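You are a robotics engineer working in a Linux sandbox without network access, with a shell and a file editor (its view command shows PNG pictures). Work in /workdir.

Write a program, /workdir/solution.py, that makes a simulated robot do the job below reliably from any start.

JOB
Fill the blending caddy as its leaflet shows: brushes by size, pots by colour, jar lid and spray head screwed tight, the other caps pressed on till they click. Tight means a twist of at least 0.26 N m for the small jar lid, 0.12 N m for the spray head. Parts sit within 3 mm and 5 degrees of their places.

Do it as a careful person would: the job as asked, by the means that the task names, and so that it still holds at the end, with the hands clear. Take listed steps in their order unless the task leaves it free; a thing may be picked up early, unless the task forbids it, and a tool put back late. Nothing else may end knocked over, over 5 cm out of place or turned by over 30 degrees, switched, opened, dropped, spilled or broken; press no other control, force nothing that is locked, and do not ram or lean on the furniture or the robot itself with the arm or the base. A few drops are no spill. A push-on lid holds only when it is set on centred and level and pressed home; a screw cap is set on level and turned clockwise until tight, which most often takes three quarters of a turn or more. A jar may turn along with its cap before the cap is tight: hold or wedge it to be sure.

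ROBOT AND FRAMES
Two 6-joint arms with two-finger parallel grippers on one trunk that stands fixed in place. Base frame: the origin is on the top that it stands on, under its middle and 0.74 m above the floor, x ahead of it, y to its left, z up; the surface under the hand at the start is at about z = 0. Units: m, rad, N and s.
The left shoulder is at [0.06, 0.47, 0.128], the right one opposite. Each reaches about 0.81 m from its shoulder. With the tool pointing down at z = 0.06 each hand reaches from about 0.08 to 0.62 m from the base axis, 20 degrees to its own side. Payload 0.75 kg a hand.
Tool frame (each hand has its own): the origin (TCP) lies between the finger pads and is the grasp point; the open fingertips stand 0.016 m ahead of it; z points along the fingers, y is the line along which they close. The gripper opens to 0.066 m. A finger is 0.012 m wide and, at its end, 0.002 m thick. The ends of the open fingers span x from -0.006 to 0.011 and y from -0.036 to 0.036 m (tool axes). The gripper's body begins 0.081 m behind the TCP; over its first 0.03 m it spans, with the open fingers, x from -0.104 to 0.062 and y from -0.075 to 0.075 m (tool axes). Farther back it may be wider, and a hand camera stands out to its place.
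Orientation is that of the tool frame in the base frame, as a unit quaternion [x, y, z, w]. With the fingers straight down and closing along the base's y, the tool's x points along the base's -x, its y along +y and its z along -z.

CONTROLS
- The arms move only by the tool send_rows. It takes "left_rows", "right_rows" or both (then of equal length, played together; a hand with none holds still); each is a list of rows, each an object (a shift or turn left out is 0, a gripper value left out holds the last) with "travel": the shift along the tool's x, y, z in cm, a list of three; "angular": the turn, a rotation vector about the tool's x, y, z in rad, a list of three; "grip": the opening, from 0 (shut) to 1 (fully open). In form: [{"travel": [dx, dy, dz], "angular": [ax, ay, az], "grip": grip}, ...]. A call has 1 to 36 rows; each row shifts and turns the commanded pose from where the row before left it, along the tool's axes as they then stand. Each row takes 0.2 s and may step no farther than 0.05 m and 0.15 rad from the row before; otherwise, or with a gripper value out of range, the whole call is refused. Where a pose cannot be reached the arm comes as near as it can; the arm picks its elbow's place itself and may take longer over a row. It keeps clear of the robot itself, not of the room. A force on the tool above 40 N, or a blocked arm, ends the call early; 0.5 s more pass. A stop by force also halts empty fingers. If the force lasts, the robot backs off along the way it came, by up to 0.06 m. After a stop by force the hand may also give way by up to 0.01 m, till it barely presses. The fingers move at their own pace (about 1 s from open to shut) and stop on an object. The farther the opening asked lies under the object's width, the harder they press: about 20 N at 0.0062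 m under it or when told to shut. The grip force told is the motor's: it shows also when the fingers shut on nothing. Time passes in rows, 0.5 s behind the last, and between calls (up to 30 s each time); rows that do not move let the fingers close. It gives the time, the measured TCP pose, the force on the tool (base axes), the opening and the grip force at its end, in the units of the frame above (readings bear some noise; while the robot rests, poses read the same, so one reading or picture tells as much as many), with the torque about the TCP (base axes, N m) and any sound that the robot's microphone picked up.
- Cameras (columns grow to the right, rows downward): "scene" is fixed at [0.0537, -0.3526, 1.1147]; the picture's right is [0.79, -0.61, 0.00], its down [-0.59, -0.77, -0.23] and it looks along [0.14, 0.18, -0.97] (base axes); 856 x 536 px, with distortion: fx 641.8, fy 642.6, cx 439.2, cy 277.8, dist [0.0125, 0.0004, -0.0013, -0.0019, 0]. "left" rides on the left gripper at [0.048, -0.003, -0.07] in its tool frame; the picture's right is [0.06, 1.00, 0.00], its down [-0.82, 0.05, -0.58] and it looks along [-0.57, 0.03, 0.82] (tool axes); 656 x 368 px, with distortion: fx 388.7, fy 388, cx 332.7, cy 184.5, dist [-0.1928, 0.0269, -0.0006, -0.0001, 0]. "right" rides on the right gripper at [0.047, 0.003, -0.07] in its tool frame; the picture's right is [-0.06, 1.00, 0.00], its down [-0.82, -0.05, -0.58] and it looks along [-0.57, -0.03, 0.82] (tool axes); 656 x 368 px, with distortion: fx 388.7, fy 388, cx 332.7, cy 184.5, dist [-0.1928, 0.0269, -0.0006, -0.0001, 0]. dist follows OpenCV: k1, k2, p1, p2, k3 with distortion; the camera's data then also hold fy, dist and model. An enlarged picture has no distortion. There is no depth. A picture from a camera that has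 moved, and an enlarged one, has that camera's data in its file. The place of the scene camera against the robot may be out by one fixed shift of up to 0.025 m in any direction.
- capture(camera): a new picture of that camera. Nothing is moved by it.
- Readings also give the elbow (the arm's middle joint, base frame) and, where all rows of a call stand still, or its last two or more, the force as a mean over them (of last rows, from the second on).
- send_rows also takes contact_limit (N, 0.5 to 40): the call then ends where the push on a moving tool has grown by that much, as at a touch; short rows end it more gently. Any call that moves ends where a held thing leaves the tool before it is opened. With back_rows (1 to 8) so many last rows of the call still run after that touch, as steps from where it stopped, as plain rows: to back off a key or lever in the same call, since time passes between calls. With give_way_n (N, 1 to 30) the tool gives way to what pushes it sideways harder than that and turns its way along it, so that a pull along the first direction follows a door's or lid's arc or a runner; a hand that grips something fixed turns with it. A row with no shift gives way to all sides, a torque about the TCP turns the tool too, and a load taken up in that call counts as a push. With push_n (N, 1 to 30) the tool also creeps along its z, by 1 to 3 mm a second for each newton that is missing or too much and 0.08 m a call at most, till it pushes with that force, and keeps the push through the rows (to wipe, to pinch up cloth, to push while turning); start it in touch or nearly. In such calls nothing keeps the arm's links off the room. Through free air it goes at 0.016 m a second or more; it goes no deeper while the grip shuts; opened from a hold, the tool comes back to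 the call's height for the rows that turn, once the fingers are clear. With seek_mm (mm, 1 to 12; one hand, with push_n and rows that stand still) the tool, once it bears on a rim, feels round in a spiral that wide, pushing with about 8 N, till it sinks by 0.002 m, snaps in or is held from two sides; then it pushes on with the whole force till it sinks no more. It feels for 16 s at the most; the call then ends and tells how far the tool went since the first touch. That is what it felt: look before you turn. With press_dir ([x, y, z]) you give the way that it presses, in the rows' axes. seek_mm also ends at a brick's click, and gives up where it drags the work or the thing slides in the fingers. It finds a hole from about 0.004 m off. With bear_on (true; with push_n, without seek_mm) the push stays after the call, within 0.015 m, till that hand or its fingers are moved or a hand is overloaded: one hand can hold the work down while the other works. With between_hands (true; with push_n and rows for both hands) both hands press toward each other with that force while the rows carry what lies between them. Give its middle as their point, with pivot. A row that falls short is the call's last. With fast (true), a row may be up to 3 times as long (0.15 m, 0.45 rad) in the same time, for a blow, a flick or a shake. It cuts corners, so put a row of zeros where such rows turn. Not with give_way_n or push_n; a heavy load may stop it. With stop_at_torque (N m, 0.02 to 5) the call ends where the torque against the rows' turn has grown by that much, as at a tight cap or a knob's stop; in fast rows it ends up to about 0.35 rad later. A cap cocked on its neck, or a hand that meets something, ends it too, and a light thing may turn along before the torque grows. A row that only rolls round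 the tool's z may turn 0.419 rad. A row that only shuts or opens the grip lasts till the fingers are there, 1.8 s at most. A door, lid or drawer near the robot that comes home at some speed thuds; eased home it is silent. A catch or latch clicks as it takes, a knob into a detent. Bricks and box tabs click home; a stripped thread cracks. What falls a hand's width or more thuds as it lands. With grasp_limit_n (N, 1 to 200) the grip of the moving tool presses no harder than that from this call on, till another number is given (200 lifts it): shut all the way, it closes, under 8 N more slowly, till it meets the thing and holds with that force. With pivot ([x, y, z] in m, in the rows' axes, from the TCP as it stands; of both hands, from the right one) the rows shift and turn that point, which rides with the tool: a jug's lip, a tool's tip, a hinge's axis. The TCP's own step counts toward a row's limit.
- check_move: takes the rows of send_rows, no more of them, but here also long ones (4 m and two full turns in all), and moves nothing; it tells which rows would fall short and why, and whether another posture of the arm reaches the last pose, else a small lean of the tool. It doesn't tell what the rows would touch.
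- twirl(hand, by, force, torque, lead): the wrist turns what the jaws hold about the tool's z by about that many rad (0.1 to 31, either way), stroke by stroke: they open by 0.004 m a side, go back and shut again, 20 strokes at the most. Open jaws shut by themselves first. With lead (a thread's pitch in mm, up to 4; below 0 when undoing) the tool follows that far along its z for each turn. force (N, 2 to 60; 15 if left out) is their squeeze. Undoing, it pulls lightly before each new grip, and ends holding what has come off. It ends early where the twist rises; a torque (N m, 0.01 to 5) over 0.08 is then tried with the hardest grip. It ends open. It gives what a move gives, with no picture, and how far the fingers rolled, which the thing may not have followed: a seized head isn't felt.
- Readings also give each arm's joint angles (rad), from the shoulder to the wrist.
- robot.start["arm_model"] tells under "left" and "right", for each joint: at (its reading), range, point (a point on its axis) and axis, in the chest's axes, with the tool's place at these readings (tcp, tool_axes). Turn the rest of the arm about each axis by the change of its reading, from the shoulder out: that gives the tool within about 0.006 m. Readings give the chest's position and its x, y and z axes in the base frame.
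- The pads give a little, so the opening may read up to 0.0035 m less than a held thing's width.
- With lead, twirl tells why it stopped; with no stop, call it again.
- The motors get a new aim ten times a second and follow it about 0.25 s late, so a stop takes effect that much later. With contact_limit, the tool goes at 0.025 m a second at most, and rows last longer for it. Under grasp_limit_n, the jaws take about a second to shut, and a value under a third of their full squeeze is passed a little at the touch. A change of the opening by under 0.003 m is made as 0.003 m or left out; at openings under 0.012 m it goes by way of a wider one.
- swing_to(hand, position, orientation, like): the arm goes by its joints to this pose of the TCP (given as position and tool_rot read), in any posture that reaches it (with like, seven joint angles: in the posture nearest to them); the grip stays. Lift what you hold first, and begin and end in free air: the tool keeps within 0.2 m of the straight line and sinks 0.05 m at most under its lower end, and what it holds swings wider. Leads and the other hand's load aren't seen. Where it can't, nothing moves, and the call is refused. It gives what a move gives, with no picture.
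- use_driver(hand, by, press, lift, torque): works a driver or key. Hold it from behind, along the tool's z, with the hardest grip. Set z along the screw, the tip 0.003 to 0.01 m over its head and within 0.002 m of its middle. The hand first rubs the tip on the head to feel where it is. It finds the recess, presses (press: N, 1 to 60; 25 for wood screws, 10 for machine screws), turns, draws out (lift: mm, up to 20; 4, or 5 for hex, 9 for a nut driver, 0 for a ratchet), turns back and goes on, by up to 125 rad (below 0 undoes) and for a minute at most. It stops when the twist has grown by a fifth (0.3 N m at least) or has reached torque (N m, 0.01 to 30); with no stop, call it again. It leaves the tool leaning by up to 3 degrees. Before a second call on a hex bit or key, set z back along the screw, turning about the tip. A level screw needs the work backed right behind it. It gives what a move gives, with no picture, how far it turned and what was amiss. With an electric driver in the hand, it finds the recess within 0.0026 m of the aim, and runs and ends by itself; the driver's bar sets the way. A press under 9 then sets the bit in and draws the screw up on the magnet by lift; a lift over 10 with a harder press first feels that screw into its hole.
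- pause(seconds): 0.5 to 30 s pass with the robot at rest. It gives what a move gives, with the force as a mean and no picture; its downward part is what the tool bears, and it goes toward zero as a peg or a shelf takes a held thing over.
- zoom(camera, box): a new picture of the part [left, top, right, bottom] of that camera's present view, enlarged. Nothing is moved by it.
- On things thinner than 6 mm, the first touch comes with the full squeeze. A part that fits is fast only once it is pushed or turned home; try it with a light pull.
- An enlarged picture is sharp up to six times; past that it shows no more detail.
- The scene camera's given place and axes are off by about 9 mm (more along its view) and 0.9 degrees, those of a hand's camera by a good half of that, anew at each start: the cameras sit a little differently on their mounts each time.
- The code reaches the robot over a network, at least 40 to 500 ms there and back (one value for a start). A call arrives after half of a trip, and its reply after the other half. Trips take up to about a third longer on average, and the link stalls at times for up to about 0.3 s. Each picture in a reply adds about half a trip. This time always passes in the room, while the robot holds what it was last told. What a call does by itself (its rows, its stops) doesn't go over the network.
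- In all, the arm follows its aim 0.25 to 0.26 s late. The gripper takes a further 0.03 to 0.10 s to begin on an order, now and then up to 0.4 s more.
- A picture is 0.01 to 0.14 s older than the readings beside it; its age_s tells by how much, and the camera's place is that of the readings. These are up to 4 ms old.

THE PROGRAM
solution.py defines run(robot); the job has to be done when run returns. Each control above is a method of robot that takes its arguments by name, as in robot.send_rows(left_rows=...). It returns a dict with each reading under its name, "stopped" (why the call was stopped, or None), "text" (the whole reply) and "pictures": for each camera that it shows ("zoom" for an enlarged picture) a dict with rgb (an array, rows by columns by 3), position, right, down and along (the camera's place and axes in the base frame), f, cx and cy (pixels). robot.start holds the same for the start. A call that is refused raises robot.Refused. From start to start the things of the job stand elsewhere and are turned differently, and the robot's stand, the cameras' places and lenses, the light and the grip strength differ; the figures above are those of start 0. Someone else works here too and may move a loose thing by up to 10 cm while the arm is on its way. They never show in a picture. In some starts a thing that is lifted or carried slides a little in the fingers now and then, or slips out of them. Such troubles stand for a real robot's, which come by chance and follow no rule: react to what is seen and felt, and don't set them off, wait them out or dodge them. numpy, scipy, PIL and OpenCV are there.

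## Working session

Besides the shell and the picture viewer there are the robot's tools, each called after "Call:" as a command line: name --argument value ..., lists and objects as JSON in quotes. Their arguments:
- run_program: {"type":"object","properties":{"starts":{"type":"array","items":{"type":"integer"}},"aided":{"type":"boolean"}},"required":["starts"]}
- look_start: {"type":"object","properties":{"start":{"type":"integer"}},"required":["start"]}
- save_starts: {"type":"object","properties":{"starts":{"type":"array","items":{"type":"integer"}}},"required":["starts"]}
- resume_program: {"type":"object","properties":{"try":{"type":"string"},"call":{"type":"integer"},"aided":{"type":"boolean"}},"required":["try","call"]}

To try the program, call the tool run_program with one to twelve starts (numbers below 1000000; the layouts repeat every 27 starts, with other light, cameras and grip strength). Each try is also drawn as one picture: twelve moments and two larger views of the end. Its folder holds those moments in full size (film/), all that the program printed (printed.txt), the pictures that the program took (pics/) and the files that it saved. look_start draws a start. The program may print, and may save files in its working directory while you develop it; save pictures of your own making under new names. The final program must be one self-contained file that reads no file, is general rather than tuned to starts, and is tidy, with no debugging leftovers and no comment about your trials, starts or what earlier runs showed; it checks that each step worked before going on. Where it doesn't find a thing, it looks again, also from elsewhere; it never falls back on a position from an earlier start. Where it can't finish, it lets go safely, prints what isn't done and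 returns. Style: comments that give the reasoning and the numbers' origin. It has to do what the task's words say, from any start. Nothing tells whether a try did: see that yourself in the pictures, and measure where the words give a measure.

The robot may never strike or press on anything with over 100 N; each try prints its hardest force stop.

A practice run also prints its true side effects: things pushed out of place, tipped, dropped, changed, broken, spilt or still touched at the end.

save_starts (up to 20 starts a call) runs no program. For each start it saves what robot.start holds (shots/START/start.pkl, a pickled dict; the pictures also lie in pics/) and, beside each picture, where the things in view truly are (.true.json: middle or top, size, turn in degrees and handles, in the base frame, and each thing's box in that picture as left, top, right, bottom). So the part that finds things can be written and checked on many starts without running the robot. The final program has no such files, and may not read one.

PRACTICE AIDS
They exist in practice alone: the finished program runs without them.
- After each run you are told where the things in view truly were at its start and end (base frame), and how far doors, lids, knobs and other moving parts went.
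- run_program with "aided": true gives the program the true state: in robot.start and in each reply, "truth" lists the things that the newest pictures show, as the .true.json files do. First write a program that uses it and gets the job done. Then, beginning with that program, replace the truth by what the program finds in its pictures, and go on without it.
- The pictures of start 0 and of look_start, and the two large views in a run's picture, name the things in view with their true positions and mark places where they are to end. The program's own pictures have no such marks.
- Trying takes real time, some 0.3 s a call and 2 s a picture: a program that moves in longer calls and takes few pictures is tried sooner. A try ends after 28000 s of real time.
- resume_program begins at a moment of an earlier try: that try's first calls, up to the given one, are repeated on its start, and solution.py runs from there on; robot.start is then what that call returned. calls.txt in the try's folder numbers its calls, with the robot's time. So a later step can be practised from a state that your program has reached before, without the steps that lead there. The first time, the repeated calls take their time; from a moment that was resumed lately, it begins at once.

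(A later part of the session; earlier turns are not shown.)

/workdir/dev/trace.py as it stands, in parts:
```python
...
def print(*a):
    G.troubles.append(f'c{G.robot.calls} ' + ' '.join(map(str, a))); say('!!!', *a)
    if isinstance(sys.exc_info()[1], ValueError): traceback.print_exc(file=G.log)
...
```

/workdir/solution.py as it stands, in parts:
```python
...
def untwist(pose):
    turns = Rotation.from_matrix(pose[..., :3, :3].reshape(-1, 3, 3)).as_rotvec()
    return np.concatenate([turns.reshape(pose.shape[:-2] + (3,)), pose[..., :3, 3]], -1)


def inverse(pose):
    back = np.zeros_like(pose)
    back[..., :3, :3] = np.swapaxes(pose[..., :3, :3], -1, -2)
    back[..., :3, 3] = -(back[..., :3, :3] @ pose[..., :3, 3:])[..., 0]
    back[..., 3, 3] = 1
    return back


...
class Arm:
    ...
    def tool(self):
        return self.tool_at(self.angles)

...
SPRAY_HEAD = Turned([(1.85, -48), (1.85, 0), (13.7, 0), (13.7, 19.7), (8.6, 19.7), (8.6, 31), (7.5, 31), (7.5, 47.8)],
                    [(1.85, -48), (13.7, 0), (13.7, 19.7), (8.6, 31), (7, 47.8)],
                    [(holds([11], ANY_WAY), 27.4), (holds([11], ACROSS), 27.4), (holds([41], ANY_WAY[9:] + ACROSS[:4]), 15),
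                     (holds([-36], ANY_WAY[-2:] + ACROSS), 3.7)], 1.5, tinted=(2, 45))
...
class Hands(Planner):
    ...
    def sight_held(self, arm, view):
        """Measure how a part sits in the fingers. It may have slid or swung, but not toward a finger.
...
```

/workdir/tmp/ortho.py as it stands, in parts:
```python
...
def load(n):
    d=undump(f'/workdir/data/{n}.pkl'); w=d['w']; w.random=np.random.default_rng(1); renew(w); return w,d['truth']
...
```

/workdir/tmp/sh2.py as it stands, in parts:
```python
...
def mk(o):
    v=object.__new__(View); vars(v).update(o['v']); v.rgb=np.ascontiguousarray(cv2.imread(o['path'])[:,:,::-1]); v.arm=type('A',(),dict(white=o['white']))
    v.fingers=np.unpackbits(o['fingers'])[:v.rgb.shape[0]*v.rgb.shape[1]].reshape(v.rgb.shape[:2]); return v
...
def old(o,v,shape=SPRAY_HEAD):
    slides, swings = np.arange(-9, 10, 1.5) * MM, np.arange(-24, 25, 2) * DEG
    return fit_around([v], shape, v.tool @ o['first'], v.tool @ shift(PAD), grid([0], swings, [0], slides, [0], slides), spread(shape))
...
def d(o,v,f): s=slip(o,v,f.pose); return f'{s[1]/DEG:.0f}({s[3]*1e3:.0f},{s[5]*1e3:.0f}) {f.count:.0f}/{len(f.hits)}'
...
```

```bash
cd /workdir; cat src/80_hands.py
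```

```text
# ------------------------------------------------------------------------------------------------
# Choosing how to hold a part and where to put it meanwhile
# ------------------------------------------------------------------------------------------------

BACK_OFF = 55 * MM          # from here the hand camera shows a part whole, between the open fingers
LIFT = 35 * MM              # how far a part is raised over what it stood on or in, before it travels
GAPS = 7 * MM, 4 * MM, 2.5 * MM    # between each open finger and the part: as a rule, and in tight places
EASY = 4                    # the merit of an access with some 5 mm of room, well within reach


class Hold:
    """How an arm holds a part: the tool's pose in the part's frame (while planning, a stack of
    them), the width between the pads, and how far the fingers open for it."""

    def __init__(self, arm, pose, width, gap, cost=0):
        self.arm, self.pose, self.width, self.gap, self.cost = arm, pose, width, gap, cost
        self.opening = min(width + 2 * gap, FULL_OPENING)

    def at(self, pose):
        return Hold(self.arm, pose, self.width, self.gap)


class Move:
    """A hold that suits both ends of a part's way, with the merit of each and the arm's ease at the goal."""

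    def __init__(self, hold, take, leave, ease):
        self.hold, self.take, self.leave, self.ease = hold, take, leave, ease


def with_stroke(merit):
    """The merit of each spin for a screw cap, which needs room to be turned from there."""
    stroke = sum(np.cumprod([np.roll(merit > 0, way * step, -1) for step in (1, 2, 3, 4)], 0).sum(0) for way in (-1, 1))
    return np.where((merit > 0) & (stroke > 1), merit + 0.4 * stroke, -9)


class Planner(Workplace):

    def over_seat(self, part, pose):
        return length((pose - self.seat_of(part))[:2, 3]) < 6 * MM and pose[2, 2] > 0.99

    def lift_for(self, part, pose):
        """The way up that a part has to go from a pose: along its axis out of its seat, or out of the block."""
        off = (pose - self.seat_of(part))[:3, 3]
        lift = LIFT + part.shape.reach * np.sin(SWING) * (part.shape is BRIDGE)
        if length(off[:2]) < 0.025 and pose[2, 2] > 0.9:
            return (lift + max(part.gates[0] - off[2], -0.015)) * pose[:3, 2]
        return (lift - part.shape.bottom * max(pose[2, 2], 0)) * Z

    def later(self, part):
        """Where the parts before this one will be when its turn has come."""
        earlier = itertools.takewhile(lambda other: other is not part, self.parts.values())
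        return {other: self.seat_of(other) for other in earlier if not other.seated}

    def access(self, part, hold, pose):
        """How good it is to take or leave a part at a pose (under 0: impossible), for each of its
        spins, and the postures there: backed off along the fingers, at the part, and raised."""
        arm, lift = hold.arm, self.lift_for(part, pose)
        tools = pose @ turn(2, part.shape.spins) @ hold.pose[..., None, :, :]
        stations = np.stack([tools @ shift(-BACK_OFF * Z), tools @ shift(-BACK_OFF / 2 * Z), tools,
                             shift(lift / 2) @ tools, shift(lift) @ tools], -3)
        angles = arm.angles_for(stations)
        angles[~(abs(np.diff(angles, axis=-2)).max((-2, -1)) < 0.45)] = np.nan
        with self.imagined(parked=self.other(arm)):
            space = Space(arm, self.obstacles(arm, part), hold.opening)
        room = space.room(angles[..., 2, :], floor=False)
        room[room > MM] = space.room(angles[room > MM], floor=False).min(-1)
        lean = np.arccos(np.clip(-tools[..., 2, 2], -1, 1))
        off_centre = length(spot(hold.pose, PAD)[..., None, :2])
        merit = (2 + np.minimum(room / 0.012, 1) + np.minimum(room / 0.004, 1) + arm.ease(angles).min(-1)
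                 - 0.5 * lean ** 2 - off_centre / 0.08 - hold.cost)
        return np.where(room > MM, merit, -9), angles[..., ::2, :]

    def takes(self, part, seating=False):
        """The holds in which a part can be taken from where it is, each with its access. Only a
        shape's first kind of hold is firm enough for seating it."""
        shape, found = part.shape, []
        for kinds in (shape.holds[:1 if seating else None], shape.rescues):
            for arm, (poses, width) in itertools.product(self.arms, kinds):
                for rank, gap in enumerate(GAPS):
                    hold = Hold(arm, poses, width, gap, 0.6 * (poses is not shape.holds[0][0]) + 0.4 * rank)
                    merit, angles = self.access(part, hold, part.pose)
                    usable = merit.max(1) > 0
                    if usable.any():
                        hold.pose = poses[usable]
                        found.append((hold, merit[usable], angles[usable]))
                    if merit.max() > EASY:
                        break
            if found:
                break
        return found

    def best_take(self, part):
        return max([merit.max() for _, merit, _ in self.takes(part)], default=0)

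    def plan(self, part, takes, goal):
        """The best move of a part to a goal in one of these holds, or None."""
        ranked = []
        for hold, take, here in takes:
            arm = hold.arm
            leave, there = self.access(part, hold, goal)
            worth = with_stroke(leave) if part.vessel and self.over_seat(part, goal) else leave
            # A hold is worth more if the camera sees the part's lower end in it and looks down, though
            # not right along a vessel, since it could not tell how that tilts.
            arm.lens.pose, cameras = arm.mount, hold.pose @ arm.mount
            rows = arm.lens.pixels(spot(inverse(hold.pose), part.shape.bottom * Z))[0][:, 1]
            sight = 1.5 * (abs(rows / arm.lens.size[1] - 0.5) < 0.45) - 0.5 * cameras[:, 2, 2]
            if part.shape in (*VESSELS, JAR_LID):
                take = take * np.where(length(cameras[:, None, :2, 3]) < 0.04, 0.8, 1)
            merit = (take[:, :, None] + worth[:, None] + sight[:, None, None]
                     - 0.3 * span(here[:, :, None, 0], arm.angles)
                     - 0.8 * span(here[:, :, None, 2], there[:, None, :, 2]))
            merit = np.where((take[:, :, None] > 0) & (worth[:, None] > 0), merit, 0)
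            for which, first, second in zip(*np.unravel_index(np.argsort(-merit, None)[:3], merit.shape)):
                if merit[which, first, second] > 0:
                    move = Move(hold.at(turn(2, part.shape.spins[first]) @ hold.pose[which]), take[which, first],
                                leave[which, second], arm.ease(there[which, second, 1]))
                    ranked.append((merit[which, first, second], move, here[which, first, 2], there[which, second, 2]))
        for _, move, start, end in sorted(ranked, key=lambda one: -one[0])[:4]:
            arm = move.hold.arm
            with self.imagined(parked=self.other(arm)), contextlib.suppress(Trouble):
                self.laden_space(part, move.hold, inverse(move.hold.pose), part.pose).route(start, end)
                return move
        return None

    def free_places(self, part, near):
        """Places on the table with room for a part, the most promising first: within easy reach
        of the right arm, which the caddy is nearer to, and of the arm that is near."""
        with self.imagined(self.later(part)):
            solids = self.furniture() + self.things(part)
        solids += self.things(part)
        places = grid(np.arange(0.04, 0.56, 0.01), np.arange(-0.5, 0.2, 0.01), [0])
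        free = np.min([solid.distance(places + 0.01 * Z) for solid in solids]
                      + [cKDTree(self.clutter).query(places[:, :2])[0] - 0.01], 0) - part.shape.radius
        tall = np.min([solid.distance(places + 0.15 * Z) for solid in solids], 0)
        right, other = (length(places - arm.shoulder[:3, 3]) for arm in (self.right, near))
        merit = (np.minimum(free, 0.05) + 0.3 * np.minimum(tall, 0.16) - 0.2 * np.maximum(right - 0.5, 0)
                 - 0.2 * np.maximum(other - 0.52, 0) - np.maximum(0.27 - right, 0))
        merit[free < 0.012 - 0.7 * part.shape.bottom] = -9
        for _ in range(10):
            best = merit.argmax()
            if merit[best] > -9:
                merit[length(places - places[best]) < 0.04] = -9
                yield shift(places[best])

    def plan_relay(self, part):
        """A move to a pose from which a part can be taken to its seat when its turn has come, and that pose."""
        takes, found = self.takes(part), []
        if not takes:
            raise Trouble(f'neither hand can get at the {part.name}')
        near = max(takes, key=lambda take: take[1].max())[0].arm
        places = (place @ part.shape.rests for place in self.free_places(part, near))
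        if isinstance(part.shape, Brush):    # its stopover is its own socket, in which it is then turned
            places = [self.seat_of(part) @ yaws(15, 180)[1:]]
        for count, stops in enumerate(places):
            for stop in stops:
                move = self.plan(part, takes, stop)
                if move is None:
                    continue
                with self.imagined({**self.later(part), part: stop}):
                    onward = self.plan(part, self.takes(part, True), self.seat_of(part))
                if onward is not None:
                    lacks = min(EASY, move.take) - move.leave, EASY - onward.take, 0.5 - onward.ease
                    lacking = np.maximum(lacks, 0).sum()
                    found.append((lacking, move, stop))
                    if not lacking:
                        return move, stop
            if found and count >= 2:
                break
        if not found:
            raise Trouble(f'there is no way to bring the {part.name} within reach')
        return min(found, key=lambda one: one[0])[1:]


# ------------------------------------------------------------------------------------------------
# Taking a part and putting it down
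# ------------------------------------------------------------------------------------------------

RESTING = 2.5 * MM      # in free air the hand lags by 2.2 mm at most; at this lag it presses with some 4 N
STRAYING = 6.5 * MM     # on the first short steps after a long move it misses by 5.5 mm at most
DEEPEST = -9 * MM       # lower than this under its goal, the fingers would meet what the part should


def pinched(grasp, hold):
    """The fingers push a part to their middle and square to them; it can only slide and swing."""
    slip = untwist(shift(-PAD) @ grasp @ hold @ shift(PAD)) * [0, 1, 0, 1, 0, 1]
    return shift(PAD) @ twist(slip) @ shift(-PAD) @ inverse(hold)


def swung(before, after):
    """Whether two grasps differ so much that room for the hand in one doesn't mean room in the other."""
    return angle_between(before[:3, 2], after[:3, 2]) > 6 * DEG


class Hands(Planner):

    def sight_part(self, view, part):
        """Measure a part afresh. It rests on something, so its height and tilt are nearly known."""
        shape = part.shape
        frame, spread = resting_freedom(shape, part.pose)
        slides = np.arange(-12, 13, 1.5) * MM
        yaws = [0] if part.pose[2, 2] > 0.99 and shape is not BRIDGE else slides[::2] / shape.reach
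        fit = fit_around([view], shape, part.pose, frame, grid([0], [0], yaws, slides, slides, [0]), spread,
                         self.things(part))
        if merit_of(fit, [view], part, 0.9) < part.bar:
            raise Trouble(f'the {part.name} is not where it was')
        return fit.pose

    def face(self, part, hold, pose):
        """Stop the open fingers short of a part, and measure it from there."""
        arm = hold.arm
        self.park(self.other(arm))
        self.go(arm, arm.angles_for(pose @ hold.pose @ shift(-BACK_OFF * Z)), hold.opening)
        part.pose, arm.hold = self.sight_part(self.picture(arm), part), hold

    def close_in(self, arm, tool):
        """Put the open fingers round a part, with it midway between them."""
        arm.follow(arm.line(tool @ shift(-0.03 * Z), tool @ shift(-9 * MM * Z)), speed=0.7)
        for back in (6, 3, 0, 0, 0, 0):
            arm.guide(tool @ shift(-back * MM * Z))
            miss = spot(inverse(tool), arm.tool[:3, 3]) + back * MM * Z
            if length(miss) > STRAYING:
                raise Trouble(f'the fingers of the {arm.name} hand have run into something')
            if not back and length(miss * [1, 2, 1]) < 1.4 * MM:
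                break

    def take(self, part, hold):
        """Look at a part from close by, and shut the fingers on it."""
        arm = hold.arm
        if len(part.shape.spins) > 2:
            # A round part has no front, so its y may as well be the line that the fingers close along.
            spin = turn(2, heading(hold.pose[:3, 1]) - np.pi / 2)
            part.pose, hold = part.pose @ spin, hold.at(inverse(spin) @ hold.pose)
        self.face(part, hold, part.pose)
        self.close_in(arm, part.pose @ hold.pose)
        arm.grip(0, 12 if hold.width < 6 * MM else 200)    # under a full squeeze a thin tube would read as nothing
        if not arm.holds_its_width():
            raise Trouble(f'the fingers closed to {arm.opening / MM:.0f} mm on the {part.name}')
        arm.held, arm.grasp = part, pinched(inverse(arm.tool) @ part.pose, hold.pose)
        arm.first_grasp, arm.origin, part.pose = arm.grasp, part.pose, None
        return arm

    def lift(self, arm):
        """Raise the held part straight up, and the last 20 mm of the way to where it has most room."""
        lift = self.lift_for(arm.held, arm.tool @ arm.grasp)
        ends = shift(lift + 0.012 * np.vstack([0 * Z, circle(8)])) @ arm.tool
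        best = np.minimum(self.space(arm).room(arm.angles_for(ends)), 0.008).argmax()
        arm.follow(arm.line(shift(lift - 0.02 * unit(lift)) @ arm.tool, ends[best]), speed=0.6)

    def sight_held(self, arm, view):
        """Measure how a part sits in the fingers. It may have slid or swung, but not toward a finger.
        It tells the share of its edges that were found."""
        shape = arm.held.shape
        if shape is OVERCAP:
            shape = Squeezed(shape, min((arm.opening + 0.5 * MM) / arm.hold.width, 1))
        slides, swings = np.arange(-9, 10, 1.5) * MM, np.arange(-24, 25, 2) * (1.8 if shape is BRIDGE else 1) * DEG
        pad, steps = view.tool @ shift(PAD), grid([0], swings, [0], slides, [0], slides)
        spread = np.r_[np.minimum([0.015, 0.025, 0.015], MM / arm.held.shape.reach), MM, 0.4 * MM, MM]
        fit = fit_around([view], shape, view.tool @ arm.first_grasp, pad, steps, spread)
        # Against a like background the search may miss what the last picture showed clearly.
        last = Fit([view], shape, view.tool @ arm.grasp, spread, (4, 3, 2), frame=pad)
        if last.count > fit.count + 2 and last.share > fit.share + 0.05:
            fit = last
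        arm.grasp = inverse(view.tool) @ fit.pose
        return fit.share

    def sight_caddy(self, view, bar):
        """The caddy as seen from where the hand is, which also takes out what calibration left.
        A picture that shows little of it is good for this place only."""
        fit = Fit([view], CADDY, self.caddy, [1e-4, 1e-4, 0.004, 1.2 * MM, 1.2 * MM, 0.4 * MM], (6, 4, 3, 2),
                  self.things(CADDY) + view.arm.cargo(), shift(view.tool[:3, 3] * [1, 1, 0]))
        if len(fit.hits) > 30 and fit.share < bar:
            raise Trouble('the caddy is not where it was')
        if fit.count > 35:
            self.move_caddy(fit.pose)
        return fit.pose if fit.count > 15 else self.caddy

    def tool_for(self, arm, goal):
        """The tool pose, nearest to the present one, at which the held part is at the goal."""
        shape, now = arm.held.shape, arm.tool @ arm.grasp
        if len(shape.spins) > 2:
            goal = shift(goal[:3, 3] - now[:3, 3]) @ about(now[:3, 3], swing(now[:3, 2], goal[:3, 2])) @ now
        else:
            goals = goal @ turn(2, shape.spins)
            goal = goals[np.argmax(goals[:, :3, 0] @ now[:3, 0])]
        return goal @ inverse(arm.grasp)

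    def carry(self, arm, goal):
        """Bring the held part over its goal. If it turns out to have swung in the fingers, the hand
        has to go elsewhere for that."""
        for _ in range(3):
            merit, angles = self.access(arm.held, arm.hold.at(inverse(arm.grasp)), goal)
            if merit.max() < 0 and not swung(arm.first_grasp, arm.grasp):
                merit, angles = self.access(arm.held, arm.hold, goal)
            if merit.max() < 0:
                raise Trouble(f'the {arm.held.name} cannot be put down as it is held')
            worth = np.maximum(merit, with_stroke(merit)) if arm.held.vessel else merit
            self.go(arm, angles[np.argmax(np.where(merit > 0, worth - 0.8 * span(angles[:, 2], arm.angles), -99)), 2])
            planned = arm.grasp
            self.sight_held(arm, self.picture(arm))
            if not swung(planned, arm.grasp):
                return
        raise Trouble(f'the {arm.held.name} keeps swinging in the fingers')

    def descend(self, arm, tool, touch):
        """Lower the held part in short steps till it rests on something, which it may from the height
        touch on. It tells how high over its goal it has stayed; at DEEPEST it has met nothing."""
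        start = min(arm.tool[2, 3] - tool[2, 3], touch + 8 * MM)
        way = arm.line(shift(start * Z) @ tool)
        if span(way[0], way[-1]) > 6 * MM:
            arm.follow(way, speed=0.5, free=False)
        height, lag = start, 0
        while height > DEEPEST - RESTING:
            height -= MM if height < touch and lag > RESTING / 2 else 2 * MM
            lag = arm.guide(shift(height * Z) @ tool, touching=height < touch)
            if lag > (RESTING if height < touch else STRAYING):
                arm.guide(shift((height + lag) * Z) @ tool, touching=True)
                return height + lag
        return DEEPEST

    def back_off(self, arm):
        """Open the fingers and draw them back, as far as there is room."""
        arm.grip(arm.hold.opening)
        arm.hold = None
        tools = arm.tool @ shift(-np.linspace(0, BACK_OFF, 12)[:, None] * Z)
        room = self.space(arm).room(arm.angles_for(tools), floor=False)
        count = np.cumprod(room > np.clip(room[0], -0.02, 0) - 3 * MM).sum()
        if count > 1:
            arm.follow(arm.line(tools[count - 1]), speed=0.7)

    def release(self, arm, pose):
        arm.held.pose, arm.held = pose, None
        self.back_off(arm)

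    def put_down(self, arm, stop):
        self.carry(arm, stop)
        if self.descend(arm, self.tool_for(arm, stop), 4 * MM) > 8 * MM:
            self.clutter = np.vstack([self.clutter, stop[:2, 3]])
            raise Trouble(f'something is in the way under the {arm.held.name}')
        self.release(arm, stop)

    def set_aside(self, arm, skip):
        """Put the held part on the table, leaving out some places, or else back where it came from."""
        part, hold = arm.held, arm.hold.at(inverse(arm.grasp))
        stops = (stop for place in self.free_places(part, arm) for stop in place @ part.shape.rests
                 if self.access(part, hold, stop)[0].max() > 0)
        self.put_down(arm, next(itertools.islice(stops, skip, None), arm.origin))

    def let_down(self, arm):
        """The last resort: take the held part over a free place, tilted as it is, lower it till it rests
        on something, and let go. If the arm gets to no such place, it is let down where it is."""
        middle = spot(arm.tool @ arm.grasp, arm.held.shape.top / 2 * Z) * [1, 1, 0]
        lowest = min(solid.low[2] for solid in arm.cargo())
        way_down = shift(np.outer([0, -0.4, -0.8], lowest * Z))[:, None]
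        for place in self.free_places(arm.held, arm):
            angles = arm.angles_for(way_down @ place @ COMPASS @ shift(-middle) @ arm.tool)
            room = self.space(arm).room(angles, floor=False).min(0)
            with contextlib.suppress(Trouble):
                if room.max() > 0.012:
                    self.go(arm, angles[0, room.argmax()])
                    break
        self.descend(arm, shift(-lowest * Z) @ arm.tool, lowest + MM)
        self.release(arm, arm.tool @ arm.grasp)

    def relay(self, part, move, stop):
        arm = self.take(part, move.hold)
        self.lift(arm)
        self.put_down(arm, stop)

    def fetch(self, part):
        """Take a part in a hold that it can be seated in, by way of a stopover if need be. With the
        arm nearly stretched, its aim scatters too much for the caddy's holes."""
        move = self.plan(part, self.takes(part, True), self.seat_of(part))
        if move is None or move.ease < 0.5 and len(part.shape.rests):
            try:
                relay = self.plan_relay(part)
            except Trouble:
                if move is None:
                    raise
            else:
                self.relay(part, *relay)
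                move = self.plan(part, self.takes(part, True), self.seat_of(part))
        if move is None:
            raise Trouble(f'the {part.name} cannot be brought to its place')
        return self.take(part, move.hold)
```

```bash
cd /workdir; cat tmp/sh2.py | head -40; head -30 tmp/a6.py; cat build.py
```

```text
from kv import *
import lib, time
def mk(o):
    v=object.__new__(View); vars(v).update(o['v']); v.rgb=np.ascontiguousarray(cv2.imread(o['path'])[:,:,::-1]); v.arm=type('A',(),dict(white=o['white']))
    v.fingers=np.unpackbits(o['fingers'])[:v.rgb.shape[0]*v.rgb.shape[1]].reshape(v.rgb.shape[:2]); return v
def slip(o,v,pose): return untwist(shift(-PAD)@inverse(v.tool)@pose@inverse(o['first'])@shift(PAD))
def spread(shape): return np.r_[np.minimum([0.015, 0.025, 0.015], MM / shape.reach), MM, 0.4 * MM, MM]
def old(o,v,shape=SPRAY_HEAD):
    slides, swings = np.arange(-9, 10, 1.5) * MM, np.arange(-24, 25, 2) * DEG
    return fit_around([v], shape, v.tool @ o['first'], v.tool @ shift(PAD), grid([0], swings, [0], slides, [0], slides), spread(shape))
def every(o,v,shape=SPRAY_HEAD):
    fr=v.tool@shift(PAD); slides=np.arange(-9,10,1.5)*MM; fits=[]
    for s in np.arange(-36,37,6)*DEG:
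        p=fr@turn(1,s)@inverse(fr)@v.tool@o['first']
        poses=fr@twist(grid([0],np.array([-2,0,2])*DEG,[0],slides,[0],slides))@inverse(fr)@p
        sc=score_poses(v,open_edges(v,shape,p,()),poses,2,0.2)
        fits.append(Fit([v],shape,poses[sc.argmax()],2*spread(shape),(6,4,3,2),frame=fr))
    return fits
def d(o,v,f): s=slip(o,v,f.pose); return f'{s[1]/DEG:.0f}({s[3]*1e3:.0f},{s[5]*1e3:.0f}) {f.count:.0f}/{len(f.hits)}'
if __name__=='__main__':
    D=pickle.load(open('sh.pkl','rb')); last=None
    for i,o in enumerate(D):
        v=mk(o); a=old(o,v); fs=sorted(every(o,v),key=lambda f:-(f.count-.25*len(f.hits)))
        b=fs[0]; c=next((f for f in fs if abs(slip(o,v,f.pose)[1]-slip(o,v,b.pose)[1])>6*DEG),b)
        new=o['first'].tobytes()!=last; last=o['first'].tobytes()
        sa,sb=slip(o,v,a.pose),slip(o,v,b.pose)
        if abs(sa[1])>3*DEG or abs(sb[1])>3*DEG or a.share<.45: print('*' if new else ' ',i,o['run'][:3]+o['run'][9:],o['call'],'old',d(o,v,a),'| best',d(o,v,b),'| 2nd',d(o,v,c),flush=True)
from ortho import *
import lib
from kv import mm
def run(n):
    w,T=load(n)
    for a in w.arms: a.white=table_colour([v for v in w.views if v.arm is a],w.caddy)
    rec={}; mer=[]
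    g0=lib.Relief.guesses
    def g(s,shape,att,al,c):
        r=g0(s,shape,att,al,60 if c>4 else c)
        if c>4: rec[shape]=r
        return r[:c]
    m0=lib.match
    def m(v,p,pose,b):
        r=m0(v,p,pose,b); mer.append((p,*r)); return r
    lib.Relief.guesses=g; lib.match=m; lib.Workplace.find_mouth=lambda s,f:None
    t=time.time(); w.take_stock(); t=time.time()-t; lib.Relief.guesses=g0; lib.match=m0
    out=[]
    for p in w.parts.values():
        pose=p.pose if p.pose is not None else shift([.376,.235,0])
        mid=lambda q: spot(q,(p.shape.top+p.shape.bottom)/2*Z)
        k=[i for i,(v,q) in enumerate(rec[p.shape]) if length(mid(q)-mid(pose))<(.05 if 'brush' in p.name else .012)]
        me=max([a or 0 for q,a,b in mer if q is p and b is p.pose],default=0)
        if p.lost or (k and k[0]>6) or me<.34 or p.name=='jar': out.append(f"{p.name}{' LOST'*p.lost} r{k[0] if k else '-'} v{rec[p.shape][k[0]][0] if k else 0:.2f} m{me:.2f}")
    print(n,f'{t:.0f}s',' | '.join(out),flush=True)
    w.views=[]; w.random=None; w.sightings=[]; dump(f'/workdir/data/s{n}.pkl',w) if 'save' in sys.argv else 0
for n in sys.argv[1:]:
    if n!='save': run(int(n))
"""build.py [dev/exp.py]  -> solution.py (with harness if an experiment is given); always writes dev/lib.py"""
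import sys,glob
body=''.join(open(f).read() for f in sorted(glob.glob('/workdir/src/*.py')))
h=open('/workdir/dev/harness.py').read()
open('/workdir/dev/lib.py','w').write(body+'\n\n'+h)
if len(sys.argv)>1:
    if sys.argv[1]=='final': open('/workdir/solution.py','w').write(body.rstrip()+'\n')
    else: open('/workdir/solution.py','w').write(body+'\n\n'+h+''.join(open(f).read() for f in sys.argv[1:]))
```

```bash
cd /workdir; python3 build.py final; cat > tmp/names.py <<'E'
import ast,builtins,re,sys,symtable
src=open('/workdir/solution.py').read()
top=symtable.symtable(src,'s','exec')
G={s.get_name() for s in top.get_symbols() if s.is_assigned() or s.is_imported() or s.is_namespace()}
used=set()
def walk(t):
    for s in t.get_symbols():
        if s.is_referenced() and (s.is_global() or t is top):
            used.add(s.get_name())
            if s.get_name() not in G and not hasattr(builtins,s.get_name()): print('undefined',s.get_name(),t.get_name())
        if t.get_type()=='function' and s.is_local() and not s.is_referenced() and not s.is_parameter() and s.get_name()!='_' and not any(c for c in t.get_children() if s.get_name() in [x.get_name() for x in c.get_symbols()]): print('unused local',s.get_name(),t.get_name())
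    for c in t.get_children(): walk(c)
walk(top)
print('unused globals',G-used)
tree=ast.parse(src)
defs={n.name for n in ast.walk(tree) if isinstance(n,ast.FunctionDef)}
attrs={n.attr for n in ast.walk(tree) if isinstance(n,ast.Attribute) and isinstance(n.ctx,ast.Load)}
print('unused methods',[d for d in defs if d not in attrs and d not in used and not d.startswith('__')])
stored={n.attr for n in ast.walk(tree) if isinstance(n,ast.Attribute) and isinstance(n.ctx,ast.Store)}
print('stored never read',stored-attrs)
selfread={n.attr for n in ast.walk(tree) if isinstance(n,ast.Attribute) and isinstance(n.ctx,ast.Load) and isinstance(n.value,ast.Name) and n.value.id in('self','arm','job','helper','part')}
cls={t.id for c in ast.walk(tree) if isinstance(c,ast.ClassDef) for n in c.body if isinstance(n,ast.Assign) for tt in n.targets for t in ast.walk(tt) if isinstance(t,ast.Name)}
print('read never defined',selfread-stored-defs-cls)
E
python3 tmp/names.py; cd tmp; cat > sh3.py <<'E'
from sh2 import *
D=pickle.load(open('sh.pkl','rb'))
class A: pass
last=None
for i,o in list(enumerate(D))[::6]:
    v=mk(o); arm=A(); arm.held=A(); arm.held.shape=SPRAY_HEAD; arm.first_grasp=o['first']; arm.grasp=o['first']
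    s=Hands.sight_held(None,arm,v); a=old(o,v)
    print(i,f'{s:.2f} {a.share:.2f}',np.round(untwist(inverse(v.tool@arm.grasp)@a.pose)*1e3,1))
E
OMP_NUM_THREADS=1 python3 sh3.py | tail -20
```

```text
unused local marks timed
unused local low place
unused local slides __init__
unused local xs genexpr
unused local floor leaflet_parts
unused local low finger_balls
unused local high finger_balls
unused local inner finger_balls
unused local outer finger_balls
unused local pad finger_balls
unused local reach arm_solids
unused local points table_colour
unused local directions search_caddy
unused local name adjust
unused local cells beside
unused local foot find_leaflet
unused local swings laden_space
unused local floors identify
unused local carry fit_caddy
unused local way genexpr
unused globals {'run'}
unused methods ['straightened', 'strip_at', 'leg', 'run', 'poses', 'misses']
stored never read {'weights'}
read never defined set()
0 0.73 0.73 [-0. -0.  0.  0.  0.  0.]
6 0.64 0.64 [-0. -0. -0.  0. -0. -0.]
12 0.60 0.60 [-0. -0.  0.  0.  0.  0.]
18 0.75 0.75 [0. 0. 0. 0. 0. 0.]
24 0.63 0.63 [0. 0. 0. 0. 0. 0.]
30 0.61 0.61 [ 0. -0.  0.  0. -0.  0.]
36 0.58 0.58 [ 0. -0. -0.  0.  0.  0.]
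42 0.60 0.60 [0. 0. 0. 0. 0. 0.]
48 0.86 0.86 [-0.  0. -0.  0.  0.  0.]
54 0.84 0.84 [-0. -0.  0. -0. -0. -0.]
60 0.46 0.46 [-0. -0.  0.  0.  0.  0.]
66 0.54 0.54 [ 0. -0.  0. -0.  0.  0.]
72 0.20 0.20 [0. 0. 0. 0. 0. 0.]
78 0.83 0.83 [-0.  0.  0.  0. -0.  0.]
```

```bash
cd /workdir; grep -n "weights" solution.py; python3 --version; grep -n "def straightened" -B3 -A8 solution.py | head -30
```

```text
622:                weights = merit[pick] / 0.5 ** 2 / (1 + merit[pick].sum() / (20 * len(views)))
623:                information = slope.T @ (slope * weights[:, None]) + prior
624:                step = np.linalg.solve(information, slope.T @ (weights * offsets[pick]) - prior @ drift)
1377:    """The caddy's pose in the frame of a camera, with weights that say how sure each direction is."""
1386:        self.weights = np.linalg.cholesky(np.linalg.inv(covariance)).T
1393:               for name in ('readings', 'mount', 'caddy', 'weights')] for arm in arms]
1398:        for arm, errors, (readings, mounts, seen, weights) in zip(arms, values[3:].reshape(-1, count), stacks):
1403:                found.append((weights @ untwist(inverse(cameras) @ pose @ inverse(seen))[..., None]).ravel())
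Python 3.13.15
1266-            clear = all(self.room(path[::step], allowed=needed[::step]).min() >= 0 for step in (5, 1))
1267-            return path if clear else None
1268-
1269:        def straightened(stops):
1270-            legs, at = [], 0
1271-            while at < len(stops) - 1:
1272-                for to in range(len(stops) - 1, at, -1):
1273-                    path = leg(stops[at], stops[to])
1274-                    if path is not None:
1275-                        break
1276-                else:
1277-                    return None
```

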